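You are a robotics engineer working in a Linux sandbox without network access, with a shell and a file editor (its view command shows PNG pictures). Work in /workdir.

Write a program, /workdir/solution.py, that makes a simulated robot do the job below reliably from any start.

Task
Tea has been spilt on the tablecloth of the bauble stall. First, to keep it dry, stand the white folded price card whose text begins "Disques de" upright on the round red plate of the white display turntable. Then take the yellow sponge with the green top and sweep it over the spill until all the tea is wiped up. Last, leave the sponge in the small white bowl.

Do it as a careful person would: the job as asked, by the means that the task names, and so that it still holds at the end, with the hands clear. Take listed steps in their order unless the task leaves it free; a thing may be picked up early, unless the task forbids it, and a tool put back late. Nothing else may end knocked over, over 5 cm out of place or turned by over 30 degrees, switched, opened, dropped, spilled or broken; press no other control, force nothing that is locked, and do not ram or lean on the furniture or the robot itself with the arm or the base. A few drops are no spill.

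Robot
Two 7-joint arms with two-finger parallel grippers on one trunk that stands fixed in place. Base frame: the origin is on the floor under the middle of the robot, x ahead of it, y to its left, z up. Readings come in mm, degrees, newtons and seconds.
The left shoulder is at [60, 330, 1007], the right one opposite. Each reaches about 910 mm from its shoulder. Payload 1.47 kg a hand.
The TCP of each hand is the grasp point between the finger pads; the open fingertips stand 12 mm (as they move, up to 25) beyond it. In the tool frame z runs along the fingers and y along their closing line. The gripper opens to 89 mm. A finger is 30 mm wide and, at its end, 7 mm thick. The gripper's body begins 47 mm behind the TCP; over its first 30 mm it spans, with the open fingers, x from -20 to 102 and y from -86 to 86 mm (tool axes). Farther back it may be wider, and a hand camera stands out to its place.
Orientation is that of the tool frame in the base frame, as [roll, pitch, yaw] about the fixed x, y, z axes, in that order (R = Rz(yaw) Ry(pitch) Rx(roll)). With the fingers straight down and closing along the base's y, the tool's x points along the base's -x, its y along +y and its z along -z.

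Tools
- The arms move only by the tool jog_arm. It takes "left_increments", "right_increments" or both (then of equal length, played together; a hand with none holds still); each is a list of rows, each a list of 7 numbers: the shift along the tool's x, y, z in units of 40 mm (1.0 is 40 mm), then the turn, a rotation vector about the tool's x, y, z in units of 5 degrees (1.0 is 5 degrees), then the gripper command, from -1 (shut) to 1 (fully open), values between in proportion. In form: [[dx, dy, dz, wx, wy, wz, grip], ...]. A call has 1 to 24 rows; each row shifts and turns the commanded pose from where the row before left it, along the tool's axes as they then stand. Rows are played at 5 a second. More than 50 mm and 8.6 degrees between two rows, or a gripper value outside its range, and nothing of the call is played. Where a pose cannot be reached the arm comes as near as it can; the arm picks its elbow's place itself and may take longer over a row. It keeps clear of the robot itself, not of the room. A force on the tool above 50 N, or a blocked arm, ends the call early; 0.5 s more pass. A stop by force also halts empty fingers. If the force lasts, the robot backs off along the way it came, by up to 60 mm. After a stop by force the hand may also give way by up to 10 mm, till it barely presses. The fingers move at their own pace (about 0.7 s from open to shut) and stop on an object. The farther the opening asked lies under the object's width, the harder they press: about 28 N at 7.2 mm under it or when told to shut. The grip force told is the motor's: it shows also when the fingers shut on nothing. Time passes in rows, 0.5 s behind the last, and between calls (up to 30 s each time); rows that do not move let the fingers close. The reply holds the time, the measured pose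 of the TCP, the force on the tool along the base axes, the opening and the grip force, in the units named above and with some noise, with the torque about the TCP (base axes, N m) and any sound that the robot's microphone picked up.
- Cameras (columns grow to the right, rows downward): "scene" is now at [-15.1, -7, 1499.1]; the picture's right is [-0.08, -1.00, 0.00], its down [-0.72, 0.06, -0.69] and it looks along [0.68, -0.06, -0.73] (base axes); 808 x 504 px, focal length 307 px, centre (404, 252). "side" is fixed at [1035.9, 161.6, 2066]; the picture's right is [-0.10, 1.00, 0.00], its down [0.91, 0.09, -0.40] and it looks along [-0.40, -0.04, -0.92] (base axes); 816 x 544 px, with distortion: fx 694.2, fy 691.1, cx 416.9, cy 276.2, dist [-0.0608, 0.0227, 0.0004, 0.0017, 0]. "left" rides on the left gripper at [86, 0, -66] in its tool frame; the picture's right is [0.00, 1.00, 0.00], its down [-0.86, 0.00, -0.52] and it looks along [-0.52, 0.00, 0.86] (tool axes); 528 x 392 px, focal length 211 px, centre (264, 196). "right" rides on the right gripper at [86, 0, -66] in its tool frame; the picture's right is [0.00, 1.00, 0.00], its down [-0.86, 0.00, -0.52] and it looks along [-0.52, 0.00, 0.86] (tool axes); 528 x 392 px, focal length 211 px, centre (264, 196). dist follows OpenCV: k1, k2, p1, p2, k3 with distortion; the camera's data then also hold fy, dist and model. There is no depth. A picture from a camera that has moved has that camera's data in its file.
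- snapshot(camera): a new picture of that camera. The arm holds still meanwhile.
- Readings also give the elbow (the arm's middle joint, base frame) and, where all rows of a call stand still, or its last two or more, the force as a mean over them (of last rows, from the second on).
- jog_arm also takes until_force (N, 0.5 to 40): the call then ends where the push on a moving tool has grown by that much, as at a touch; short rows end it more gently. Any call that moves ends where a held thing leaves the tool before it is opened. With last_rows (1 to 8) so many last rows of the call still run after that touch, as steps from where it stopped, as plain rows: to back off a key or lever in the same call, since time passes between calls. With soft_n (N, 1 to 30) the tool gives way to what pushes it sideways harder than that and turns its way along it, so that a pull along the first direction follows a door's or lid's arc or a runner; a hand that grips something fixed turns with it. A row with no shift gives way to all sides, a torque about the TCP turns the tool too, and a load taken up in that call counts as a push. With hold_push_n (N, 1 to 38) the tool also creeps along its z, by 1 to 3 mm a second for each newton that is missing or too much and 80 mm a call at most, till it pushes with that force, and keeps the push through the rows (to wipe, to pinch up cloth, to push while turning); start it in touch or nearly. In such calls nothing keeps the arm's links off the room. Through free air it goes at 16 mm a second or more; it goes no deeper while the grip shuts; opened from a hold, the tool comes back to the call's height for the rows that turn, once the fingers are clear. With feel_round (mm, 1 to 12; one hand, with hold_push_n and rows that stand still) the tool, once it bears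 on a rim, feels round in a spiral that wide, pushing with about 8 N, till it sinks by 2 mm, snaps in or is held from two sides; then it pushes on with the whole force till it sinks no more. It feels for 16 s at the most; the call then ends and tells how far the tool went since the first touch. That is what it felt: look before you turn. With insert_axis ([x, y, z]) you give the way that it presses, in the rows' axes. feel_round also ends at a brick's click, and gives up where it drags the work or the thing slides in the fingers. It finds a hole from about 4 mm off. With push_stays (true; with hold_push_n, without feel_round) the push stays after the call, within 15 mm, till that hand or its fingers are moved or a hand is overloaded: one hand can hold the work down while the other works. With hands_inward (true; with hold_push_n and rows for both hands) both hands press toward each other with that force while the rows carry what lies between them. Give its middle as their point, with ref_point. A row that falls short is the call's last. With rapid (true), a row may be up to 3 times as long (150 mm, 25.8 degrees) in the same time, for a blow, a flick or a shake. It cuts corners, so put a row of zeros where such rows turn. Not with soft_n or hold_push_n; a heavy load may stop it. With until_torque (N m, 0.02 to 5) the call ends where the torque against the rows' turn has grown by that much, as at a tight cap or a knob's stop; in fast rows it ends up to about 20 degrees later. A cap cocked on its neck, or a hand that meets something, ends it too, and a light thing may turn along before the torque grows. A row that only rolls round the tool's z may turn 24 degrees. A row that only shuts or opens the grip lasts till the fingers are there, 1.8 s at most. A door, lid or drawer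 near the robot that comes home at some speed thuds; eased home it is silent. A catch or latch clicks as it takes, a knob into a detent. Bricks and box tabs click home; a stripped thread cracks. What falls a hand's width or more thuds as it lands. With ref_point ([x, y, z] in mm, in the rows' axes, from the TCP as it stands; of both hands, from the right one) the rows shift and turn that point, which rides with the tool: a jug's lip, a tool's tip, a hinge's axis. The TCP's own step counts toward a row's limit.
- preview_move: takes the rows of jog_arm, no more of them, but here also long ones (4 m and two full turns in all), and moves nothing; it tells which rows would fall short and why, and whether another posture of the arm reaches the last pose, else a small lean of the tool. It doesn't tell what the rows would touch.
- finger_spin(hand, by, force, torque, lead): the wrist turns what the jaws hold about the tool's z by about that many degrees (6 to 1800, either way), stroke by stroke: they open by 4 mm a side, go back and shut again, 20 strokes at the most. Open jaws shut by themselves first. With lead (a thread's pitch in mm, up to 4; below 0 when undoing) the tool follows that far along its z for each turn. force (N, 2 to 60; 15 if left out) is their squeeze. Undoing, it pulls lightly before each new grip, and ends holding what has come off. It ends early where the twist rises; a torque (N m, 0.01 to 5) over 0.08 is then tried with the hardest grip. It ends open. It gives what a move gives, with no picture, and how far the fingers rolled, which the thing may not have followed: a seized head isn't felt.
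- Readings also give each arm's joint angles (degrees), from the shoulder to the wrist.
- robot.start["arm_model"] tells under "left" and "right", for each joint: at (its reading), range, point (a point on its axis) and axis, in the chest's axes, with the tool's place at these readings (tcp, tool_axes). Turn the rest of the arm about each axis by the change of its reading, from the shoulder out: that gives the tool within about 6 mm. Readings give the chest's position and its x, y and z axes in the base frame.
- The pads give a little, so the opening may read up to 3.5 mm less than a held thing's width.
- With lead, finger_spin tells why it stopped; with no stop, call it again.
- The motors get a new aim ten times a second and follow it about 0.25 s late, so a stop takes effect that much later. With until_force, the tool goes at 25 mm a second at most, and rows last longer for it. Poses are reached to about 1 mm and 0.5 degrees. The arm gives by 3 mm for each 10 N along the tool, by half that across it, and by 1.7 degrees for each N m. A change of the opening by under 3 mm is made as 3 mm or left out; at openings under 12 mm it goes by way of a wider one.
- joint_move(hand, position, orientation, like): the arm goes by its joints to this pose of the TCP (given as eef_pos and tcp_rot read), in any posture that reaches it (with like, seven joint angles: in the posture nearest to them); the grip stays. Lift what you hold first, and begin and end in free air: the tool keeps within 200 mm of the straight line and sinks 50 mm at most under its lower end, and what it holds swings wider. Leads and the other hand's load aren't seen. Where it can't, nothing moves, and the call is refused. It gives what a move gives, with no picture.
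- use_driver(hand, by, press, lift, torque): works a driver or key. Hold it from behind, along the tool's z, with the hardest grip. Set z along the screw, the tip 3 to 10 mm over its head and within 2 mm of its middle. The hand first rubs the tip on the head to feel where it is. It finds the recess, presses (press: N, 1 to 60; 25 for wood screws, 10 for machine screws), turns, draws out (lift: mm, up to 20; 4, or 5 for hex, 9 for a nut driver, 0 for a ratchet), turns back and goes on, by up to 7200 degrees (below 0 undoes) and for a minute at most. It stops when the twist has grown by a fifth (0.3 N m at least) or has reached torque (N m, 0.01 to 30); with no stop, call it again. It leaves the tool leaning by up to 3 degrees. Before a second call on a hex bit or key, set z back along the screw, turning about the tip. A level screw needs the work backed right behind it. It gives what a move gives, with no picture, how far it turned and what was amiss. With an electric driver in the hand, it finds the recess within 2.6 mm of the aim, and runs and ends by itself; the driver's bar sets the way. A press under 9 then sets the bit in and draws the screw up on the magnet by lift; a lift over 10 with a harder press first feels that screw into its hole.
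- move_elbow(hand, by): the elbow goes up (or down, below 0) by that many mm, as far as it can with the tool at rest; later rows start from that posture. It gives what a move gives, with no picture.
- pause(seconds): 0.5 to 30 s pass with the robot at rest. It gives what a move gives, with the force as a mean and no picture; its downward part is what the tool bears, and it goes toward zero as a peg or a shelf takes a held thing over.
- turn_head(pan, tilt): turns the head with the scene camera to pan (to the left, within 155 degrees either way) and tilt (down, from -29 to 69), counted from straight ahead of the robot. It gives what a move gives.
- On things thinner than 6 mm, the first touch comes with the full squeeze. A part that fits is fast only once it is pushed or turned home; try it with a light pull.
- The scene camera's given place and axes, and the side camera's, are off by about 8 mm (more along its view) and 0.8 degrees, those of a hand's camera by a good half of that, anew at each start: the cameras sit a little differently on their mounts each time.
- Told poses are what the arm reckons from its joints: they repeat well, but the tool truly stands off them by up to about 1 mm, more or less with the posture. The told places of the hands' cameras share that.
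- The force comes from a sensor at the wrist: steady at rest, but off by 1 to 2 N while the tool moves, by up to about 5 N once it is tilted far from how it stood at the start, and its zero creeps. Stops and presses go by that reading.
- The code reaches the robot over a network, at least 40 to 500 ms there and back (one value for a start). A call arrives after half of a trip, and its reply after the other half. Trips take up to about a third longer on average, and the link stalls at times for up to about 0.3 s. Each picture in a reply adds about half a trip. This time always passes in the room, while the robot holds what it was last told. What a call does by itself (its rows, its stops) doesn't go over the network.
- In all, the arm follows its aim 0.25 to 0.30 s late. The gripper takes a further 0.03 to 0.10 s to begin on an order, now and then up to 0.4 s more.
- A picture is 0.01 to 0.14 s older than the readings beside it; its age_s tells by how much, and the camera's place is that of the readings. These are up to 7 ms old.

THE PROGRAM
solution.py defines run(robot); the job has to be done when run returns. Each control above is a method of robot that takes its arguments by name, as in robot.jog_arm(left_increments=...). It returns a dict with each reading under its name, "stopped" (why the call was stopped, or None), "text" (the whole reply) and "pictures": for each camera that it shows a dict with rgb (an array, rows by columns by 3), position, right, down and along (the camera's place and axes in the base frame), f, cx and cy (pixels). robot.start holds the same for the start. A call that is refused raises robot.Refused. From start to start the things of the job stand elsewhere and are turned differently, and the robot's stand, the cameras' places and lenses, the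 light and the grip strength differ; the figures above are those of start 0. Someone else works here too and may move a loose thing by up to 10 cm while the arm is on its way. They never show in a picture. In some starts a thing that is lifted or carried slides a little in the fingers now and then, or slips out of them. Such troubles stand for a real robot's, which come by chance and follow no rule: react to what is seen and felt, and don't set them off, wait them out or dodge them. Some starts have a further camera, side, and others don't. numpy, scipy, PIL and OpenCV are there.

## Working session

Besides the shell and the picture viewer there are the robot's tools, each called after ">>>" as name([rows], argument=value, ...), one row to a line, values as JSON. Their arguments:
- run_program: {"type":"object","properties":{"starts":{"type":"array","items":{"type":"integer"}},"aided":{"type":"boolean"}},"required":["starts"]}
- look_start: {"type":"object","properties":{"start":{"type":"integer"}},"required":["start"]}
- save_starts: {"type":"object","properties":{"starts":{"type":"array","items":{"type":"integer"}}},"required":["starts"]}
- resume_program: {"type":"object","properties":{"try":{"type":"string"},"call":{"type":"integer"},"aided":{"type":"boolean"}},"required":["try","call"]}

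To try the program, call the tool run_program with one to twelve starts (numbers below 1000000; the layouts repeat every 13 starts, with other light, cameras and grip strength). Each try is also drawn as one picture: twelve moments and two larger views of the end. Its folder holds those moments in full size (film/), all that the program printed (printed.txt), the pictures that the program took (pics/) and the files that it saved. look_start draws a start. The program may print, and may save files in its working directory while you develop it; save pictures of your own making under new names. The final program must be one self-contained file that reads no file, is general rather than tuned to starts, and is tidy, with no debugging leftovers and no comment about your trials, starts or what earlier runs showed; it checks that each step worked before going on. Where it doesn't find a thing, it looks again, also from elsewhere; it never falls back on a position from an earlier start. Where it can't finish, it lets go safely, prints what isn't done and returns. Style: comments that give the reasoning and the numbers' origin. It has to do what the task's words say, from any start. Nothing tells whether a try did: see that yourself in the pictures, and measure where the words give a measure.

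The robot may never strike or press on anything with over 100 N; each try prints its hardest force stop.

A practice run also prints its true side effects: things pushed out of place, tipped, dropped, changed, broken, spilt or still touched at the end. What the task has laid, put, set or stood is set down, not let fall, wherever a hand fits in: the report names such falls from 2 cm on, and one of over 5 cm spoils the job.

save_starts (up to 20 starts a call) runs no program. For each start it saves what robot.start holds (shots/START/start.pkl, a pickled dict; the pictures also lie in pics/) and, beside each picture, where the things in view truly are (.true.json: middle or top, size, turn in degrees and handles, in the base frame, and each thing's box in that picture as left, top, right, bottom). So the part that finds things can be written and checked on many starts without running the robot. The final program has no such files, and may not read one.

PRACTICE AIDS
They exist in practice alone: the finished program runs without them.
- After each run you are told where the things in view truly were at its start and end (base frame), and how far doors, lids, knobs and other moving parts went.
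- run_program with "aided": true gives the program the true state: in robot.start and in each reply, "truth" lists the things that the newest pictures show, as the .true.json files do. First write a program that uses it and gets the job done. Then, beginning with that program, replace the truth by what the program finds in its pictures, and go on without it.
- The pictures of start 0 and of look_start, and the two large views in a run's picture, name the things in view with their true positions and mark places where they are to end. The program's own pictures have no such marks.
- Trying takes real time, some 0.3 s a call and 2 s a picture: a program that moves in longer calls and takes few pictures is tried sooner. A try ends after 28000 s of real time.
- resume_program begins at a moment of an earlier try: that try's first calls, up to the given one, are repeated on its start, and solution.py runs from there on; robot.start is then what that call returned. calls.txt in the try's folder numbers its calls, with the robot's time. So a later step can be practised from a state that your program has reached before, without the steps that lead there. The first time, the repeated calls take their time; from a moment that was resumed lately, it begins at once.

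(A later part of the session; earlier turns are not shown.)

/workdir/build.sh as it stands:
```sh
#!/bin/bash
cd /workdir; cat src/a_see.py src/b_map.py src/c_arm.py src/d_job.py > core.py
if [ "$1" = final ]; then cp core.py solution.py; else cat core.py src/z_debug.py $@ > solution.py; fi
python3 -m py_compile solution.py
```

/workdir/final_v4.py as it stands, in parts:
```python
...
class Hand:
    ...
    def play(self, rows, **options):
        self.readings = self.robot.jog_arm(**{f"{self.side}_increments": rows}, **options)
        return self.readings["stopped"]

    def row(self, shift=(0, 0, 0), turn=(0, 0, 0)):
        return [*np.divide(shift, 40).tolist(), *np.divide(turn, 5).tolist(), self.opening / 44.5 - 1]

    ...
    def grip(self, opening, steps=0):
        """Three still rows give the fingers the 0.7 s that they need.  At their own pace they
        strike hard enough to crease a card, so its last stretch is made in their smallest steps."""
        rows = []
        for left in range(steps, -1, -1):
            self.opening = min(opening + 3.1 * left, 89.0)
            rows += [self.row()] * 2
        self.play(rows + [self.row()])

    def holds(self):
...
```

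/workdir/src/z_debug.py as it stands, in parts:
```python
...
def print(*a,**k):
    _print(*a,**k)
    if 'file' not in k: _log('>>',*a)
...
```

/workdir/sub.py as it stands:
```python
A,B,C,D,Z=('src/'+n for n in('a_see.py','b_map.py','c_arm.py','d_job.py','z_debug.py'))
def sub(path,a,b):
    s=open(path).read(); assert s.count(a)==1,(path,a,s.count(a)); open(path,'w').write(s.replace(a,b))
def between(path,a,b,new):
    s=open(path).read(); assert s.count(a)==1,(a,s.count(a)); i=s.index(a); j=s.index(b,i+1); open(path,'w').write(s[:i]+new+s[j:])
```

```bash
cd /workdir; sed -n '/    def take(self/,/    def choose/p' src/d_job.py; paste -sd' ' runs/043_start208/calls.txt | sed 's/ s / /g; s/jog_arm/j/g' | fold -w 200; ls runs/043_start208/pics/*.png | xargs -n1 basename | paste -sd' '
```

```text
    def take(self, name, cost_of_rest):
        """Get the thing into a grip that suits the rest of the step; returns the hand."""
        for _ in range(6):
            holder = self.holder()
            side, pose, stop = self.plan(name, cost_of_rest, holder)
            hand = holder or self.grasp(name, side, pose)
            if hand and stop is None:
                return hand
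            if hand:
                self.carry(hand, name, stop)
                self.set_down(hand, name, stop)
        raise Mishap(f"the {name} could not be taken")

    def lengthwise(self, hand, feet, tilts, last):
        """Headings that keep the card's fold along its way, as far as the arm allows, and end
        with the last one if that is given.  A card that slips out while it goes sideways is
        thrown over by its speed and by the finger behind it; one that goes lengthwise stands."""
        run = np.gradient(feet, axis=0)[:, :2]
        across = run @ toward(HEADINGS + 90)[:, :2].T
        poses = holding("card", feet[:, None] + 45 * UP, HEADINGS, hand.level, tilts[:, None])
        costs = np.minimum(self.effort("card", hand.side, poses), 100) + (across / 3) ** 2
        # The cheapest sequence of headings, found point by point; 10 degrees of turning cost 1.
        turning = abs(HEADINGS[:, None] - HEADINGS) / 10
        total, before = abs(HEADINGS - hand.pose()[3]) / 10, []
        for cost in costs:
            before.append((total + turning).argmin(1))
            total = (total + turning).min(1) + cost
        chosen = [(total if last is None else total + abs(HEADINGS - wrap(last)) / 10).argmin()]
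        for choice in before[:0:-1]:
            chosen.insert(0, choice[chosen[0]])
        headings = HEADINGS[chosen]
        headings[:4] = hand.pose()[3]
        if last is not None:
            headings[-4:] = wrap(last)
        return ndimage.uniform_filter1d(headings, 7, mode="nearest")

    def carry(self, hand, name, goal, any_heading=False):
        """Bring what the hand holds to a goal's place and attitude, just clear of what is there."""
        start = hand.pose()
        here, there = (foot_of(name, pose, hand.level) for pose in (start, goal))

        def attitudes(feet):   # heading and tilt, changing evenly on the way
            gone = apart(feet, here) / (apart(feet, here) + apart(feet, there) + 1e-6)
            return (start[3] + gone * (wrap(goal[3]) - start[3]),
                    start[4] + gone * (goal[4] - start[4]) - hand.level)

        headings, tilts = attitudes(self.stall.points)
        anywhere = holding(name, self.stall.points + 50 * UP, headings, hand.level, tilts)
        feet = self.stall.way(name, here, there, np.minimum(strain(hand.side, anywhere), 200))
        headings, tilts = attitudes(feet)
        headings[-1], tilts[-1] = goal[3], goal[4] - hand.level
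        if name == "card":
            headings = self.lengthwise(hand, feet, tilts, None if any_heading else goal[3])
        # Up and down on ramps of 45 degrees; the hand, too, has to clear things.
        heights = self.stall.clearance(name, feet, headings)
        heights[0] = max(heights[0], here[2])
        feet[:, 2] = (heights - apart(feet[:, None], feet)).max(1)
        poses = holding(name, feet, headings, hand.level, tilts)
        for _ in range(3):
            poses[:, 2] += clash(self.stall, self.stall.heights(name), poses, hand.opening)
        hand.go(poses[:1], step=15)
        hand.go(poses, step=30, sideways=7 if name == "card" else 25)
        if not hand.holds():
            raise Mishap(f"the {name} slipped out of the fingers")

    def peek(self, hand, point, ahead):
        """A picture of a spot by the hand that holds the sponge.  The sponge hides the lower half
        of it, so the hand stops short of the spot and leans until its camera looks down."""
        feet = point - ahead * toward(HEADINGS)
        feet[:, 2] = self.stall.clearance("sponge", feet, HEADINGS)
        poses = holding("sponge", feet, HEADINGS, hand.level, max(38 - hand.level, 0))
        costs = (self.effort("sponge", hand.side, poses)
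                 + self.stall.at(self.stall.harm("sponge"), feet) / 5)
        if not np.isfinite(costs.min()):
            raise Mishap("the hand can't look there with the sponge in it")
        self.carry(hand, "sponge", poses[costs.argmin()])
        return hand.look()

    def touch_down(self, hand, pose, force):
        """Lower the hand until what it holds bears on something, at about that pose's height."""
        if hand.pose()[2] > pose[2] + 18:
            hand.go([raised(pose, 15)], step=15)
        stopped = hand.follow([raised(pose, -12)], step=2, until_force=force)
        if not stopped or not hand.holds():
            raise Mishap("nothing bore on the hand where it was lowered")

    def set_down(self, hand, name, pose):
        self.touch_down(hand, pose, 2)
        hand.grip(GRASP[name].open)
        hand.shift(55 * UP, step=20)
        self.stall.note(name, Found(1.0, foot_of(name, pose, hand.level), pose[3]))

    def put_aside(self, hand, name):
        """Stand what the hand holds on bare cloth near by."""
        spots, crowding = self.free_spots(name, hand.pose())
        # A card that is let go up to 30 degrees off level drops on to its feet.
        tilt = np.clip(hand.level, 0, LEANS_MOST) - hand.level
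        poses = holding(name, spots[:, None], HEADINGS, hand.level, tilt)
        costs = self.effort(name, hand.side, poses) + crowding[:, None]
        pose = poses.reshape(-1, 5)[costs.argmin()]
        self.carry(hand, name, pose)
        self.set_down(hand, name, pose)

    def right_card(self, views, near, within):
        """Tell whether the pictures show the card.  If it lies or leans, it is put on its feet,
        and has to be looked for anew."""
        stall = self.stall
        score, middle, turn = fit_tumbled(views, stall.places(near, within, every=2), stall.floor)
        if score > 0.6 and (apart(middle, near) > 60 or within > 300):   # then look from close by
            *_, views = self.around(middle)
            score, middle, turn = fit_tumbled(views, stall.places(middle, 60, every=2), stall.floor)
        if score < 0.75:   # the bowl or the turntable's corner may pass for a card with up to 0.7
            return False
        foot = np.append(middle[:2], stall.floor(middle))
        if turn[2, 2] > np.cos(np.radians(7)) and abs(middle[2] - foot[2] - CARD[2] / 2) < 7:
            stall.note("card", Found(score, foot, np.degrees(np.arctan2(turn[1, 0], turn[0, 0]))))
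            return True
        if abs(turn[2, 1]) > 0.55:   # over by a third of a right angle, it can't right itself
            self.roll_upright(middle, turn)
        elif turn[2, 2] > -0.3:
            self.lift_upright(middle, turn)
        else:
            raise Impossible("the card is stuck upside down")
        raise Mishap("the card had tumbled")

    def choose(self, options):
1 1.0 j 2 6.7 j 3 8.7 j 4 10.0 joint_move 5 15.8 j 6 18.6 j 7 19.1 snapshot 8 21.5 j 9 21.9 snapshot 10 24.9 j 11 25.2 snapshot 12 28.7 j 13 29.2 snapshot 14 31.7 j 15 32.1 snapshot 16 34.1 j 17 37.5 
j 18 39.6 joint_move 19 44.1 j 20 44.6 snapshot 21 47.9 j 22 48.4 snapshot 23 51.5 j 24 52.0 snapshot 25 56.2 j 26 56.6 snapshot 27 60.1 j 28 60.5 snapshot 29 64.0 j 30 64.5 snapshot 31 67.2 j 32 67.6
 snapshot 33 69.4 j 34 71.3 j 35 72.8 joint_move 36 76.8 j 37 77.3 snapshot 38 80.7 j 39 81.1 snapshot 40 89.5 j 41 90.0 snapshot 42 91.7 j 43 94.8 j 44 95.2 snapshot 45 98.3 j 46 100.3 j 47 100.8 sna
pshot 48 102.7 j 49 106.2 j 50 110.6 j 51 112.1 j 52 114.7 j 53 116.1 j 54 119.0 j 55 120.2 j 56 121.8 j 57 124.2 j 58 127.7 j 59 128.9 joint_move 60 134.2 j 61 134.6 snapshot 62 136.4 j 63 139.2 j 64
 143.8 j 65 145.5 j 66 151.4 j 67 155.2 j 68 155.7 snapshot 69 159.1 j 70 161.1 j 71 162.7 j 72 167.2 j 73 167.6 snapshot 74 169.7 j 75 171.8 j 76 176.0 joint_move 77 177.7 j 78 178.2 snapshot 79 183.
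6 j 80 184.0 snapshot 81 185.8 j 82 188.6 j 83 190.6 j 84 192.0 j 85 196.3 j 86 197.5 j 87 200.1 j 88 203.3 j 89 204.7 j 90 206.1 j 91 208.8 j 92 211.9 j 93 213.3 j 94 215.0 j 95 217.6 j 96 220.8 j 97
 222.2 j 98 223.8 j 99 226.4 j 100 229.6 j 101 230.9 j 102 232.5 j 103 235.1 j 104 238.0 j 105 240.2 j 106 241.7 j 107 244.4 j 108 247.6 j 109 249.0 j 110 250.2 j 111 253.7 j 112 254.1 snapshot 113 25
6.5 j 114 259.2 j 115 260.5 j 116 263.0 j 117 266.4 j 118 267.8 j 119 269.2 j 120 271.8 j 121 275.1 j 122 277.2 j 123 279.0 j 124 281.5 j 125 285.0 j 126 286.5 j 127 287.9 j 128 290.3 j 129 293.7 j 13
0 295.2 j 131 296.9 j 132 299.6 j 133 302.9 j 134 304.4 j 135 305.9 j 136 308.5 j 137 312.2 j 138 313.6 j 139 314.9 j 140 317.6 j 141 318.1 snapshot 142 320.0 j 143 322.5 j 144 322.9 snapshot 145 324.
6 j 146 328.0 j 147 329.6 j 148 334.4 j 149 336.3 j 150 338.1 j 151 339.9 j 152 341.9 j 153 345.6 j 154 351.1 joint_move 155 355.3 j 156 355.7 snapshot 157 358.4 j 158 358.8 snapshot 159 361.9 j 160 3
62.3 snapshot 161 365.6 j 162 366.1 snapshot 163 369.4 j 164 371.2 j 165 373.1 joint_move
000_left.png 000_right.png 000_scene.png 000_side.png 009_right.png 012_right.png 014_right.png 017_right.png 019_right.png 026_left.png 029_left.png 031_left.png 034_left.png 036_left.png 039_left.png 041_left.png 048_right.png 050_right.png 053_right.png 057_right.png 061_right.png 079_left.png 089_left.png 095_left.png 101_left.png 104_left.png 141_left.png 174_left.png 177_left.png 191_left.png 193_left.png 195_left.png 197_left.png
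```

>>> run_program(starts=[208])

```text
start 208: the program ran to its end; ended at 367 s after 165 calls; force stops 0; side effects: none; picture: runs/053_start208/film.png
truly, at the start (base frame, mm): christmas disc price card middle [600.0, -243.0, 787.0], turned -159.0 degrees; turntable top [621.0, 458.0, 796.0], turned -103.0 degrees; sponge middle [730.0, 152.0, 766.0]; weighing bowl middle [565.0, 11.0, 774.0], turned -149.0 degrees; bauble middle [741.0, -97.0, 814.0], turned -27.0 degrees; bauble cap middle [757.0, -65.0, 823.0], turned -27.0 degrees; acrylic disc middle [644.0, -337.0, 751.0], turned -52.0 degrees; acrylic disc middle [567.0, -403.0, 751.0], turned -60.0 degrees; bauble middle [770.0, -203.0, 787.0], turned -32.0 degrees; bauble middle [749.0, 20.0, 786.0], turned -25.0 degrees; bauble middle [753.0, -273.0, 790.0], turned -33.0 degrees; bauble cap middle [788.0, -173.0, 794.0], turned -32.0 degrees; bauble cap middle [773.0, -243.0, 797.0], turned -33.0 degrees; turntable plate middle [621.0, 458.0, 792.0], turned to 0.0 degrees (shut 0.0, open 360.0); turntable switch middle [543.0, 483.0, 767.0], slid to 0.0 (shut 0.0, open 14.0); bauble cap middle [764.0, 51.0, 795.0], turned -25.0 degrees
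truly, at the end (base frame, mm): christmas disc price card middle [621.0, 459.0, 833.0], turned 99.0 degrees; turntable top [621.0, 458.0, 796.0], turned -103.0 degrees; sponge middle [576.0, 4.0, 799.0]; weighing bowl middle [565.0, 11.0, 774.0], turned -149.0 degrees; wooden peg middle [463.0, -463.0, 746.0], turned -90.0 degrees; turntable switch middle [543.0, 483.0, 767.0], slid to 0.0 (shut 0.0, open 14.0); eighteen euro price card middle [535.0, -598.0, 753.0], turned -86.0 degrees; bauble cap middle [643.0, -630.0, 830.0], turned -56.0 degrees; turntable plate middle [621.0, 458.0, 792.0], turned to -0.1 degrees (shut 0.0, open 360.0); bauble middle [629.0, -622.0, 797.0], turned -56.0 degrees; acrylic disc middle [600.0, -506.0, 751.0], turned -70.0 degrees; display turntable middle [621.0, 458.0, 768.0], turned -103.0 degrees; acrylic disc middle [567.0, -403.0, 751.0], turned -60.0 degrees; speckled card stand middle [639.0, -610.0, 761.0], turned -89.0 degrees; bauble middle [630.0, -739.0, 797.0], turned -64.0 degrees; acrylic disc middle [669.0, -441.0, 751.0], turned -62.0 degrees
truly, parts that move: turntable plate turns from 0 (shut) to 360 (open) degrees: 0 at the start, -0.1 to 0 on the way, -0.1 at the end; turntable switch slides from 0 (shut) to 14 (open) mm: 0 at the start, 0 to 0 on the way, 0 at the end; cash box lid turns from 0 (shut) to 105 (open) degrees: -0 at the start, -0 to -0 on the way, -0 at the end; cash box key turns from 0 (shut) to 90 (open) degrees: 0 at the start, 0 to 0 on the way, 0 at the end
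Done.
```

```bash
cd /workdir; cat > solution.py <<'EOF'
def run(robot):
    print(robot.start["stopped"], {k: v for k, v in robot.start.items() if k.endswith(("eef_pos", "_force", "tcp_rot"))})
EOF
awk '$3 ~ /^[lr]$/' runs/053_start208/moves.txt | awk '$1>=98 && $1<=124 || $1>=144 && $1<=153' | cut -c1-200
```

```text
98 t217.7 l 2  [605.3,-130.9,802.1] [179.5,-20.1,-59.9] [0.0,-0.4,-0.1] 47.2 4.5 q [21,49,22,82,-14,33,-14]  
99 t220.4 l 14 {'until_force': 3} [605.7,-132.1,791.6] [-179.7,-19.9,-60.2] [0.0,-0.3,1.9] 47.6 4.9 q [22,50,21,81,-15,32,-14] stopped in row 9 (left hand): the force on the tool changed by as much 
100 t223.5 l 11 {'until_force': 6} [560.8,-156.6,790.4] [179.9,-20.2,-59.9] [1.6,0.4,2.8] 47.6 5.1 q [26,47,20,88,-16,28,-8]  
101 t224.9 l 2  [559.5,-157.3,801.3] [179.8,-20.1,-59.9] [-0.2,-0.2,0.0] 47.2 4.2 q [26,46,21,88,-15,29,-8]  
102 t226.5 l 3  [553.6,-187.7,801.7] [-179.8,-20.3,-60.1] [0.1,-0.4,0.3] 47.2 4.1 q [30,48,19,83,-16,31,-6]  
103 t229.2 l 14 {'until_force': 3} [553.2,-189.8,791.5] [180.0,-19.7,-60.0] [-0.1,-0.2,1.9] 47.6 5.2 q [30,50,19,81,-16,31,-6] stopped in row 9 (left hand): the force on the tool changed by as much 
104 t232.3 l 11 {'until_force': 6} [596.5,-162.1,790.2] [-180.0,-20.3,-60.1] [-1.4,-0.8,3.0] 47.6 5.1 q [26,52,20,77,-15,32,-12]  
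105 t233.7 l 2  [596.8,-162.2,801.0] [180.0,-20.2,-60.0] [0.0,-0.4,-0.5] 47.2 4.2 q [26,51,21,77,-15,34,-12]  
106 t235.2 l 2  [616.8,-151.4,802.1] [180.0,-20.2,-60.1] [-0.3,-0.3,-0.2] 47.2 3.8 q [24,53,21,74,-14,36,-14]  
107 t237.8 l 14 {'until_force': 3} [617.3,-151.5,791.8] [180.0,-20.2,-60.1] [-0.6,-0.4,2.2] 47.6 4.7 q [24,54,21,74,-15,35,-14] stopped in row 8 (left hand): the force on the tool changed by as much 
108 t241.0 l 11 {'until_force': 6} [571.4,-177.4,790.7] [180.0,-19.6,-60.0] [1.4,0.0,2.5] 47.6 5.2 q [28,51,19,80,-15,32,-8]  
109 t242.3 l 2  [570.9,-177.4,801.2] [179.8,-19.5,-59.9] [-0.4,-0.1,-0.2] 47.2 4.3 q [28,50,20,80,-15,33,-8]  
110 t243.7 l 1  [570.9,-177.7,804.2] [179.9,-19.6,-59.9] [0.0,-0.1,0.0] 47.2 4.2 q [28,49,20,80,-15,33,-8]  
111 t247.3 l 9  [628.7,3.2,869.1] [-179.6,-37.8,-110.1] [-0.6,-0.1,-0.3] 47.2 4.1 q [-16,57,54,79,-6,58,-86]  
113 t250.8 l 1  [628.3,4.4,870.5] [179.8,-38.1,-109.8] [-0.2,-0.4,-0.7] 47.2 4.2 q [-16,57,54,78,-6,59,-86]  
114 t253.5 l 9  [517.2,-144.8,801.6] [-179.6,-19.8,-59.8] [0.1,-0.4,-0.5] 47.2 4.4 q [27,38,19,100,-14,24,-6]  
115 t254.6 l 1  [515.8,-145.3,801.5] [179.7,-20.1,-60.3] [-0.1,-0.6,-0.4] 47.2 4.3 q [26,39,20,100,-14,23,-7]  
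116 t257.2 l 13 {'until_force': 3} [516.2,-145.5,791.8] [-179.8,-20.5,-60.5] [-0.3,-0.4,1.9] 46.8 5.5 q [27,39,19,100,-15,21,-6] stopped in row 8 (left hand): the force on the tool changed by as much 
117 t260.4 l 11 {'until_force': 6} [559.4,-119.4,790.7] [179.8,-19.5,-59.4] [-1.3,-1.1,2.5] 46.8 5.5 q [23,42,20,95,-13,25,-11]  
118 t261.8 l 2  [559.6,-119.0,800.8] [179.9,-19.5,-59.4] [0.0,-0.1,-0.4] 46.4 4.4 q [22,41,20,95,-13,26,-11]  
119 t263.2 l 2  [576.3,-111.3,802.2] [180.0,-20.1,-60.4] [-0.1,-0.6,-0.9] 46.4 4.1 q [20,42,21,93,-13,27,-15]  
120 t265.5 l 14 {'until_force': 3} [577.0,-110.3,793.2] [180.0,-20.1,-59.8] [-0.2,-0.3,1.0] 47.2 4.9 q [21,43,21,94,-13,26,-14] stopped in row 7 (left hand): the force on the tool changed by as much 
121 t268.7 l 11 {'until_force': 6} [533.0,-135.1,791.3] [-179.5,-19.8,-60.3] [1.1,0.2,2.2] 47.2 5.1 q [26,40,19,98,-14,23,-8]  
122 t270.1 l 2  [532.4,-135.6,802.1] [179.5,-19.8,-60.1] [0.0,-0.5,-0.1] 46.8 4.5 q [24,39,20,98,-13,25,-9]  
123 t271.8 l 3  [533.1,-173.3,801.4] [-180.0,-20.1,-60.2] [-0.3,-0.4,-0.4] 46.8 4.2 q [30,44,19,91,-14,27,-6]  
124 t274.4 l 13 {'until_force': 3} [533.4,-173.4,792.3] [180.0,-20.1,-59.8] [-0.1,-0.4,1.4] 47.2 5.0 q [30,45,18,91,-15,26,-6] stopped in row 8 (left hand): the force on the tool changed by as much 
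145 t317.1 l 2  [566.0,125.3,842.6] [-179.6,-37.7,-90.2] [-0.4,-0.1,-0.4] 46.8 4.4 q [-45,39,61,119,5,32,-87]  
146 t320.6 l 11  [595.6,-6.2,884.3] [179.4,-58.1,-29.6] [-0.2,0.0,-0.3] 46.8 4.2 q [-7,42,54,125,33,-45,-51]  
147 t322.4 l 3  [586.8,-0.6,857.9] [-179.8,-57.9,-30.2] [0.0,0.0,0.2] 46.8 4.2 q [-7,46,53,127,30,-49,-50]  
148 t327.3 l 23 {'until_force': 3} [577.1,5.0,826.9] [-179.7,-57.9,-30.3] [0.1,0.3,2.1] 47.2 4.7 q [-6,51,51,128,25,-53,-48] stopped in row 20 (left hand): the force on the tool changed by as muc 
149 t329.4 l 3  [577.6,5.3,826.5] [-179.7,-57.9,-30.2] [0.2,-0.1,-0.1] 69.9 0.1 q [-7,51,51,128,24,-53,-48]  
150 t331.1 l 3  [577.6,5.3,826.6] [-179.7,-57.9,-30.3] [0.1,-0.1,-0.2] 88.8 0.0 q [-7,51,51,128,24,-53,-48]  
151 t332.9 l 4  [541.0,26.6,853.1] [-179.7,-58.0,-30.2] [0.3,-0.4,0.1] 88.8 0.1 q [-12,44,56,139,26,-55,-44]  
152 t335.0 l 5  [541.7,26.9,1029.1] [179.3,-58.1,-29.4] [0.7,0.2,-0.3] 88.8 0.0 q [-61,7,106,136,52,-20,-48]  
153 t339.0 l 14  [409.9,530.3,1031.2] [179.8,0.2,19.8] [0.2,-0.6,-0.2] 88.8 0.1 q [-82,45,92,91,135,-91,-149]  
```

>>> resume_program(try="043_start208", call=148)

```text
start 208: the program ran to its end; ended at 335 s after 0 calls; force stops 1, the hardest at 50 N; side effects: sponge is still touched; picture: runs/054_start208/film.png
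truly, at the start (base frame, mm): christmas disc price card middle [600.0, -243.0, 787.0], turned -159.0 degrees; turntable top [621.0, 458.0, 796.0], turned -103.0 degrees; sponge middle [730.0, 152.0, 766.0]; weighing bowl middle [565.0, 11.0, 774.0], turned -149.0 degrees; bauble middle [741.0, -97.0, 814.0], turned -27.0 degrees; bauble cap middle [757.0, -65.0, 823.0], turned -27.0 degrees; acrylic disc middle [644.0, -337.0, 751.0], turned -52.0 degrees; acrylic disc middle [567.0, -403.0, 751.0], turned -60.0 degrees; bauble middle [770.0, -203.0, 787.0], turned -32.0 degrees; bauble middle [749.0, 20.0, 786.0], turned -25.0 degrees; bauble middle [753.0, -273.0, 790.0], turned -33.0 degrees; bauble cap middle [788.0, -173.0, 794.0], turned -32.0 degrees; bauble cap middle [773.0, -243.0, 797.0], turned -33.0 degrees; turntable plate middle [621.0, 458.0, 792.0], turned to 0.0 degrees (shut 0.0, open 360.0); turntable switch middle [543.0, 483.0, 767.0], slid to 0.0 (shut 0.0, open 14.0); bauble cap middle [764.0, 51.0, 795.0], turned -25.0 degrees
truly, at the end (base frame, mm): christmas disc price card middle [622.0, 459.0, 833.0], turned 100.0 degrees; turntable top [621.0, 458.0, 796.0], turned -103.0 degrees; sponge middle [579.0, 4.0, 796.0]; weighing bowl middle [566.0, 10.0, 775.0], turned -149.0 degrees; bauble middle [749.0, 20.0, 786.0], turned -25.0 degrees; bauble cap middle [757.0, -65.0, 823.0], turned -27.0 degrees; bauble middle [741.0, -97.0, 814.0], turned -27.0 degrees; bauble cap middle [764.0, 51.0, 795.0], turned -25.0 degrees; bauble cap middle [788.0, -173.0, 794.0], turned -32.0 degrees; bauble middle [857.0, -7.0, 788.0], turned -51.0 degrees; bauble middle [842.0, -95.0, 801.0], turned -32.0 degrees; bauble middle [770.0, -203.0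, 787.0], turned -32.0 degrees; bauble cap middle [860.0, -65.0, 810.0], turned -32.0 degrees; wooden peg middle [463.0, -463.0, 746.0], turned -90.0 degrees; bauble cap middle [885.0, -16.0, 809.0], turned -51.0 degrees; eighteen euro price card middle [535.0, -598.0, 753.0], turned -86.0 degrees
truly, parts that move: turntable plate turns from 0 (shut) to 360 (open) degrees: 0 at the start, 0 to 0.1 on the way, 0 at the end; turntable switch slides from 0 (shut) to 14 (open) mm: 0 at the start, 0 to 0 on the way, 0 at the end; cash box key turns from 0 (shut) to 90 (open) degrees: 0 at the start, 0 to 0 on the way, 0 at the end
stopped in row 20 (left hand): the force on the tool changed by as much as was asked; the commanded pose now lies on the row's line, as far along as the tool got {'left_eef_pos': [577.2, 4.9, 827.8], 'left_tcp_rot': [-179.4, -58.0, -30.6], 'left_force': [0.1, 0.1, 2.1], 'left_grasp_force': 4.8, 'right_eef_pos': [410.6, -529.3, 1029.6], 'right_tcp_rot': [179.9, -0.2, -19.8], 'right_force': [0.4, 0.1, 0.1], 'right_grasp_force': 0.0}
```

>>> resume_program(try="043_start208", call=104)

```text
start 208: the program ran to its end; ended at 238 s after 0 calls; force stops 1, the hardest at 50 N; side effects: sponge is still touched; picture: runs/055_start208/film.png
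truly, at the start (base frame, mm): christmas disc price card middle [600.0, -243.0, 787.0], turned -159.0 degrees; turntable top [621.0, 458.0, 796.0], turned -103.0 degrees; sponge middle [730.0, 152.0, 766.0]; weighing bowl middle [565.0, 11.0, 774.0], turned -149.0 degrees; bauble middle [741.0, -97.0, 814.0], turned -27.0 degrees; bauble cap middle [757.0, -65.0, 823.0], turned -27.0 degrees; acrylic disc middle [644.0, -337.0, 751.0], turned -52.0 degrees; acrylic disc middle [567.0, -403.0, 751.0], turned -60.0 degrees; bauble middle [770.0, -203.0, 787.0], turned -32.0 degrees; bauble middle [749.0, 20.0, 786.0], turned -25.0 degrees; bauble middle [753.0, -273.0, 790.0], turned -33.0 degrees; bauble cap middle [788.0, -173.0, 794.0], turned -32.0 degrees; bauble cap middle [773.0, -243.0, 797.0], turned -33.0 degrees; turntable plate middle [621.0, 458.0, 792.0], turned to 0.0 degrees (shut 0.0, open 360.0); turntable switch middle [543.0, 483.0, 767.0], slid to 0.0 (shut 0.0, open 14.0); bauble cap middle [764.0, 51.0, 795.0], turned -25.0 degrees
truly, at the end (base frame, mm): christmas disc price card middle [622.0, 459.0, 833.0], turned 100.0 degrees; turntable top [621.0, 458.0, 796.0], turned -103.0 degrees; sponge middle [585.0, -149.0, 766.0]; weighing bowl middle [565.0, 11.0, 774.0], turned -149.0 degrees; bauble middle [741.0, -97.0, 814.0], turned -27.0 degrees; bauble middle [770.0, -203.0, 787.0], turned -32.0 degrees; acrylic disc middle [644.0, -337.0, 751.0], turned -52.0 degrees; bauble cap middle [757.0, -65.0, 823.0], turned -27.0 degrees; bauble cap middle [788.0, -173.0, 794.0], turned -32.0 degrees; bauble middle [753.0, -273.0, 790.0], turned -33.0 degrees; bauble cap middle [773.0, -243.0, 797.0], turned -33.0 degrees; bauble middle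 [818.0, -247.0, 787.0], turned -87.0 degrees; bauble middle [749.0, 20.0, 786.0], turned -25.0 degrees; bauble cap middle [776.0, -323.0, 795.0], turned -36.0 degrees; acrylic disc middle [567.0, -403.0, 751.0], turned -60.0 degrees; bauble middle [754.0, -353.0, 789.0], turned -36.0 degrees
truly, parts that move: turntable plate turns from 0 (shut) to 360 (open) degrees: 0 at the start, 0 to 0.1 on the way, 0 at the end; turntable switch slides from 0 (shut) to 14 (open) mm: 0 at the start, 0 to 0 on the way, 0 at the end; cash box key turns from 0 (shut) to 90 (open) degrees: 0 at the start, 0 to 0 on the way, 0 at the end
None {'left_eef_pos': [595.5, -164.6, 790.8], 'left_tcp_rot': [179.8, -20.2, -60.2], 'left_force': [-1.6, -1.4, 2.5], 'left_grasp_force': 5.5, 'right_eef_pos': [410.5, -529.3, 1029.7], 'right_tcp_rot': [179.9, -0.2, -19.8], 'right_force': [0.3, -0.1, 0.0], 'right_grasp_force': 0.0}
```

```bash
cd /workdir; cp solution.py probe.py; paste runs/043_start208/calls.txt runs/053_start208/calls.txt | awk '{d1=$2-a; d2=$6-b; a=$2; b=$6; if (d1-d2>0.35 || d2-d1>0.35) printf "%s %s %.1f vs %.1f\n",$1,$4,d1,d2}'
```

```text
19 jog_arm 4.5 vs 3.8
21 jog_arm 3.3 vs 2.5
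25 jog_arm 4.2 vs 3.4
27 jog_arm 3.5 vs 2.7
29 jog_arm 3.5 vs 2.8
36 jog_arm 4.0 vs 3.2
38 jog_arm 3.4 vs 2.5
40 jog_arm 8.4 vs 7.9
43 jog_arm 3.1 vs 2.4
49 jog_arm 3.5 vs 2.8
50 jog_arm 4.4 vs 3.7
55 jog_arm 1.2 vs 2.0
58 jog_arm 3.5 vs 2.9
60 jog_arm 5.3 vs 6.0
62 jog_arm 1.8 vs 2.4
66 jog_arm 5.9 vs 6.6
70 jog_arm 2.0 vs 2.8
72 jog_arm 4.5 vs 3.7
84 jog_arm 1.4 vs 1.8
105 jog_arm 2.2 vs 1.4
113 jog_arm 2.4 vs 3.0
122 jog_arm 2.1 vs 1.4
128 jog_arm 2.4 vs 2.8
137 jog_arm 3.7 vs 3.2
140 jog_arm 2.7 vs 3.1
154 joint_move 5.5 vs 6.8
161 jog_arm 3.3 vs 2.5
163 jog_arm 3.3 vs 2.9
```

```bash
cd /workdir; cp final_v4.py solution.py; awk '$3 ~ /^[lr]$/' runs/053_start208/moves.txt | awk '$1>=45 && $1<=92' | sed 's/ q \[[^]]*\]//' | cut -c1-150
```

```text
45 t91.5 r 1  [570.2,-357.8,915.2] [-180.0,-13.6,9.2] [-0.1,-0.1,-0.1] 62.0 0.0  
46 t93.6 r 5  [598.8,-242.8,868.1] [-180.0,-0.2,20.6] [0.0,0.0,-0.2] 62.0 0.0  
48 t95.8 r 1  [597.9,-243.3,858.1] [-179.9,0.2,20.9] [0.1,0.1,0.3] 62.0 0.1  
49 t98.6 r 8 {'until_force': 4} [599.3,-242.9,813.0] [-180.0,-0.2,20.9] [0.0,0.0,0.1] 62.0 0.1  
50 t102.3 r 13  [599.2,-242.9,813.2] [-180.0,-0.2,20.9] [0.1,-0.1,0.0] 17.2 6.9  
51 t104.0 r 3  [598.6,-243.0,853.1] [-180.0,-0.2,20.9] [0.0,0.0,0.0] 17.2 6.9  
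52 t106.5 r 8  [550.4,-229.9,853.1] [180.0,0.1,-30.2] [-0.1,-0.3,0.3] 17.2 6.0  
53 t107.9 r 2  [550.3,-229.9,827.8] [180.0,0.1,-30.1] [-0.1,0.0,0.1] 17.2 6.1  
54 t110.9 r 14 {'until_force': 2} [550.2,-230.0,812.3] [179.9,0.1,-30.1] [0.1,0.0,0.2] 17.2 6.2 stopped in row 10 (right hand): the force on the tool 
55 t112.9 r 3  [550.2,-230.5,812.6] [-179.9,-0.1,-29.7] [0.2,0.0,0.2] 62.0 0.2  
56 t114.5 r 3  [549.7,-229.6,867.6] [-179.9,-0.1,-29.7] [0.3,-0.1,0.0] 62.0 0.1  
57 t116.8 r 5  [550.1,-229.7,1029.9] [179.5,-0.2,-29.7] [0.3,0.2,0.0] 62.0 0.0  
58 t119.7 r 9  [409.1,-529.5,1028.3] [-179.4,0.1,-20.3] [-0.1,0.0,0.2] 62.0 0.1  
60 t126.8 l 21  [550.9,-230.0,873.5] [179.9,-25.2,-30.1] [0.5,-0.5,0.2] 62.0 0.0  
62 t129.7 l 1  [553.1,-228.3,861.2] [-179.8,-24.8,-29.9] [0.0,-0.1,0.0] 62.0 0.1  
63 t132.6 l 8 {'until_force': 4} [554.0,-228.4,816.6] [179.8,-25.1,-29.7] [0.2,-0.2,0.5] 62.0 0.1  
64 t137.0 l 13  [553.9,-228.6,816.7] [179.7,-25.1,-29.7] [0.1,-0.3,0.4] 17.6 5.5  
65 t138.6 l 3  [553.2,-228.6,857.2] [-179.9,-24.9,-29.9] [0.2,-0.4,0.0] 17.6 5.6  
66 t145.2 l 24  [665.7,60.3,858.1] [-179.7,-25.1,-74.4] [-0.5,-0.1,0.2] 17.6 5.4  
67 t149.1 l 14  [621.7,460.9,876.9] [179.8,-25.0,-80.1] [0.1,-0.4,0.5] 17.6 5.1  
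69 t152.8 l 13 {'until_force': 2} [621.0,459.6,861.7] [179.8,-25.0,-80.1] [-0.2,-0.5,1.1] 17.6 6.0 stopped in row 10 (left hand): the force on the too
70 t155.6 l 3  [620.6,460.0,861.5] [-179.9,-25.0,-80.2] [-0.2,-0.1,0.5] 62.4 0.0  
71 t157.2 l 3  [620.3,460.6,916.7] [-179.9,-25.0,-80.2] [0.0,-0.2,-0.1] 62.4 0.1  
72 t160.9 l 14  [543.7,367.6,916.8] [180.0,-34.8,12.9] [0.3,-0.5,-0.4] 62.4 0.1  
74 t163.3 l 3  [543.9,367.3,1029.8] [179.8,-34.6,12.9] [0.2,-0.1,0.4] 62.4 0.1  
75 t165.5 l 6  [409.1,529.8,1030.6] [179.8,-0.1,20.5] [0.1,-0.4,0.0] 62.4 0.1  
77 t171.6 l 4  [529.6,533.5,923.5] [-179.7,-25.9,12.7] [0.4,-0.3,0.2] 62.4 0.0  
79 t177.4 l 13  [746.6,162.2,844.4] [179.9,-20.2,30.5] [0.7,-0.4,0.7] 77.6 0.0  
81 t179.6 l 1  [747.5,163.4,831.9] [180.0,-20.0,31.0] [0.0,-0.8,0.0] 77.6 0.0  
82 t182.4 l 8 {'until_force': 4} [747.3,161.9,787.5] [180.0,-20.0,31.0] [0.1,-0.3,0.5] 77.2 0.0  
83 t184.6 l 3  [747.7,162.4,789.8] [179.9,-19.7,31.1] [-0.3,-0.3,3.1] 46.8 5.6  
84 t186.4 l 1  [747.5,162.7,800.9] [-180.0,-19.6,30.8] [0.5,-0.5,-0.2] 47.2 4.2  
85 t190.8 l 17  [528.4,-148.0,801.2] [-179.7,-20.2,-60.1] [0.2,-0.1,0.6] 47.2 4.4  
86 t192.0 l 1  [528.2,-148.3,800.2] [179.8,-19.4,-59.9] [0.0,-0.2,-0.2] 47.2 4.3  
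87 t194.6 l 13 {'until_force': 3} [529.3,-148.8,791.5] [-179.8,-20.2,-60.0] [-0.1,0.3,2.0] 47.6 5.4 stopped in row 8 (left hand): the force on the too
88 t197.8 l 11 {'until_force': 6} [573.9,-121.3,790.5] [-179.9,-19.7,-60.0] [-1.4,-0.9,2.6] 47.6 5.5  
89 t199.1 l 2  [574.0,-121.6,801.7] [-179.7,-19.7,-60.1] [0.0,-0.3,-0.3] 47.2 4.0  
90 t200.5 l 2  [593.3,-110.5,801.1] [179.5,-20.0,-59.9] [-0.2,-0.3,-0.3] 47.2 4.5  
91 t203.0 l 13 {'until_force': 3} [594.2,-110.7,791.8] [-179.9,-20.2,-60.0] [0.0,-0.4,1.9] 47.6 5.3 stopped in row 8 (left hand): the force on the too
92 t206.2 l 11 {'until_force': 6} [547.5,-135.7,790.7] [-179.8,-20.2,-60.1] [1.1,0.5,2.3] 47.6 5.1  
```

```bash
cd /workdir; cp probe.py solution.py
```

```text
(no output)
```

>>> resume_program(try="043_start208", call=55)

```text
start 208: the program ran to its end; ended at 120 s after 0 calls; force stops 1, the hardest at 50 N; side effects: card left is still touched; sponge was laid on the spill, not wiped over it; picture: runs/056_start208/film.png
truly, at the start (base frame, mm): christmas disc price card middle [600.0, -243.0, 787.0], turned -159.0 degrees; turntable top [621.0, 458.0, 796.0], turned -103.0 degrees; sponge middle [730.0, 152.0, 766.0]; weighing bowl middle [565.0, 11.0, 774.0], turned -149.0 degrees; bauble middle [741.0, -97.0, 814.0], turned -27.0 degrees; bauble cap middle [757.0, -65.0, 823.0], turned -27.0 degrees; acrylic disc middle [644.0, -337.0, 751.0], turned -52.0 degrees; acrylic disc middle [567.0, -403.0, 751.0], turned -60.0 degrees; bauble middle [770.0, -203.0, 787.0], turned -32.0 degrees; bauble middle [749.0, 20.0, 786.0], turned -25.0 degrees; bauble middle [753.0, -273.0, 790.0], turned -33.0 degrees; bauble cap middle [788.0, -173.0, 794.0], turned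 -32.0 degrees; bauble cap middle [773.0, -243.0, 797.0], turned -33.0 degrees; turntable plate middle [621.0, 458.0, 792.0], turned to 0.0 degrees (shut 0.0, open 360.0); turntable switch middle [543.0, 483.0, 767.0], slid to 0.0 (shut 0.0, open 14.0); bauble cap middle [764.0, 51.0, 795.0], turned -25.0 degrees
truly, at the end (base frame, mm): christmas disc price card middle [550.0, -229.0, 787.0], turned 150.0 degrees; turntable top [621.0, 458.0, 796.0], turned -103.0 degrees; sponge middle [730.0, 152.0, 766.0]; weighing bowl middle [565.0, 11.0, 774.0], turned -149.0 degrees; acrylic disc middle [644.0, -337.0, 751.0], turned -52.0 degrees; acrylic disc middle [567.0, -403.0, 751.0], turned -60.0 degrees; bauble middle [753.0, -273.0, 790.0], turned -33.0 degrees; bauble middle [770.0, -203.0, 787.0], turned -32.0 degrees; bauble cap middle [773.0, -243.0, 797.0], turned -33.0 degrees; bauble middle [741.0, -97.0, 814.0], turned -27.0 degrees; bauble middle [754.0, -353.0, 789.0], turned -36.0 degrees; bauble cap middle [788.0, -173.0, 794.0], turned -32.0 degrees; bauble cap middle [776.0, -323.0, 795.0], turned -36.0 degrees; acrylic disc middle [669.0, -441.0, 751.0], turned -62.0 degrees; wooden peg middle [463.0, -463.0, 746.0], turned -90.0 degrees; bauble cap middle [757.0, -65.0, 823.0], turned -27.0 degrees
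truly, parts that move: turntable plate turns from 0 (shut) to 360 (open) degrees: 0 at the start, 0 to 0 on the way, 0 at the end; turntable switch slides from 0 (shut) to 14 (open) mm: 0 at the start, 0 to 0 on the way, 0 at the end
stopped in row 1 (right hand): the force on the tool passed its limit at 50 N (the readings are from after the stop); the commanded pose is now the measured one {'left_eef_pos': [410.5, 530.1, 1030.4], 'left_tcp_rot': [180.0, -0.2, 20.2], 'left_force': [0.2, -0.5, -0.2], 'left_grasp_force': 0.1, 'right_eef_pos': [550.1, -230.3, 812.5], 'right_tcp_rot': [-179.9, 0.3, -30.1], 'right_force': [0.2, -0.1, -0.1], 'right_grasp_force': 0.0}
```

>>> resume_program(try="043_start208", call=83)

```text
start 208: the program ran to its end; ended at 192 s after 0 calls; force stops 1, the hardest at 50 N; side effects: sponge is still touched; sponge was laid on the spill, not wiped over it; picture: runs/057_start208/film.png
truly, at the start (base frame, mm): christmas disc price card middle [600.0, -243.0, 787.0], turned -159.0 degrees; turntable top [621.0, 458.0, 796.0], turned -103.0 degrees; sponge middle [730.0, 152.0, 766.0]; weighing bowl middle [565.0, 11.0, 774.0], turned -149.0 degrees; bauble middle [741.0, -97.0, 814.0], turned -27.0 degrees; bauble cap middle [757.0, -65.0, 823.0], turned -27.0 degrees; acrylic disc middle [644.0, -337.0, 751.0], turned -52.0 degrees; acrylic disc middle [567.0, -403.0, 751.0], turned -60.0 degrees; bauble middle [770.0, -203.0, 787.0], turned -32.0 degrees; bauble middle [749.0, 20.0, 786.0], turned -25.0 degrees; bauble middle [753.0, -273.0, 790.0], turned -33.0 degrees; bauble cap middle [788.0, -173.0, 794.0], turned -32.0 degrees; bauble cap middle [773.0, -243.0, 797.0], turned -33.0 degrees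; turntable plate middle [621.0, 458.0, 792.0], turned to 0.0 degrees (shut 0.0, open 360.0); turntable switch middle [543.0, 483.0, 767.0], slid to 0.0 (shut 0.0, open 14.0); bauble cap middle [764.0, 51.0, 795.0], turned -25.0 degrees
truly, at the end (base frame, mm): christmas disc price card middle [622.0, 459.0, 833.0], turned 100.0 degrees; turntable top [621.0, 458.0, 796.0], turned -103.0 degrees; sponge middle [730.0, 152.0, 766.0]; weighing bowl middle [565.0, 11.0, 774.0], turned -149.0 degrees; bauble cap middle [764.0, 51.0, 795.0], turned -25.0 degrees; bauble middle [749.0, 20.0, 786.0], turned -25.0 degrees; bauble middle [903.0, 89.0, 789.0], turned -37.0 degrees; bauble cap middle [911.0, 74.0, 821.0], turned -37.0 degrees; bauble middle [857.0, -7.0, 788.0], turned -51.0 degrees; bauble cap middle [885.0, -16.0, 809.0], turned -51.0 degrees; bauble cap middle [757.0, -65.0, 823.0], turned -27.0 degrees; bauble middle [994.0, 88.0, 794.0], turned -49.0 degrees; bauble cap middle [860.0, -65.0, 810.0], turned -32.0 degrees; bauble cap middle [948.0, -1.0, 824.0], turned -29.0 degrees; bauble middle [741.0, -97.0, 814.0], turned -27.0 degrees; bauble middle [957.0, -9.0, 789.0], turned -29.0 degrees
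truly, parts that move: turntable plate turns from 0 (shut) to 360 (open) degrees: 0 at the start, 0 to 0.1 on the way, 0 at the end; turntable switch slides from 0 (shut) to 14 (open) mm: 0 at the start, 0 to 0 on the way, 0 at the end; cash box lid turns from 0 (shut) to 105 (open) degrees: -0 at the start, -0 to -0 on the way, -0 at the end
None {'left_eef_pos': [748.2, 163.3, 792.0], 'left_tcp_rot': [-179.9, -20.1, 30.7], 'left_force': [0.0, -0.3, 3.1], 'left_grasp_force': 4.8, 'right_eef_pos': [410.7, -529.5, 1029.5], 'right_tcp_rot': [179.9, -0.2, -19.8], 'right_force': [0.3, -0.2, 0.2], 'right_grasp_force': 0.0}
```

```bash
cd /workdir; cp final_v4.py solution.py
```

```text
(no output)
```

```bash
cd /workdir; grep -l "passed its limit" runs/*/moves.txt runs/*/printed.txt 2>/dev/null; for f in $(grep -l "passed its lim" runs/*/moves.txt 2>/dev/null); do echo "== $f"; grep -B2 -A1 "passed its lim" $f | sed 's/ q \[[^]]*\]//' | cut -c1-230 | head -12; done; echo; echo releases: $(cat runs/*/moves.txt | grep -c -E " [lr] 3  .* (61|62)\.[0-9] 0\.[0-9] q")
```

```text
runs/036_start59/moves.txt
runs/039_start27/moves.txt
runs/036_start59/printed.txt
runs/056_start208/printed.txt
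== runs/036_start59/moves.txt
50 t95.3 r 13  [554.8,-312.0,812.8] [179.8,-0.1,73.4] [0.1,0.1,0.1] 18.0 7.9  c[554,-313,788]y73.0t0 s[621,-41,766] b[555,166,774] p[632,407,796]
51 t96.5 r 2  [554.6,-312.4,827.6] [179.7,-0.1,73.4] [0.1,0.0,0.0] 18.0 7.7  c[554,-313,803]y73.0t0 s[621,-41,766] b[555,166,774] p[632,407,796]
52 t97.9 r 19  [598.3,-306.9,875.8] [174.9,-4.2,57.3] [-2.2,-0.3,-5.3] 34.5 0.3 stopped in row 4 (right hand): the force on the tool passed its limit  c[1184,-291,838]y-124.0t120 s[621,-41,766] b[555,166,774] p[632,407,796]
>> Looking again: stopped in row 4 (right hand): the force on the tool passed its limit at 404 N (the readings ar
53 pause {'seconds': 0.5}
== runs/039_start27/moves.txt
81 t146.6 l 1  [624.1,110.7,858.0] [179.7,0.3,-111.5] [0.0,0.1,0.1] 61.5 0.1  
82 t149.0 l 8 {'until_force': 4} [623.6,110.0,813.5] [-179.8,-0.1,-111.4] [-0.1,0.3,0.1] 61.5 0.1  
83 t151.1 l 13  [624.1,110.5,814.6] [-179.7,-0.1,-111.4] [0.5,1.3,2.1] 22.9 3.3 stopped in row 7 (left hand): the force on the tool passed its limit a c[623,108,787]y-111.0t0 s[710,200,766] b[560,200,774] p[638,385,796]
84 t153.8 l 3  [623.4,109.9,850.8] [180.0,-0.1,-111.4] [-0.3,0.5,0.1] 17.7 5.4  c[622,108,824]y-111.0t0 s[710,200,766] b[560,200,774] p[638,385,796]

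releases: 1243
```

```bash
cd /workdir; python3 - <<'EOF'
from sub import *
sub(C,'''        self.play(rows + [self.row()])
''','''        if self.play(rows + [self.row()]):   # a stop by force halts the fingers on their way
            self.play([self.row()] * 3)
''')
EOF
./build.sh final; cp solution.py final_v5.py; diff solution.py final_v4.py; awk 'length>104' solution.py; wc -l solution.py
```

```text
763,764c763
<         if self.play(rows + [self.row()]):   # a stop by force halts the fingers on their way
<             self.play([self.row()] * 3)
---
>         self.play(rows + [self.row()])
1491 solution.py
```

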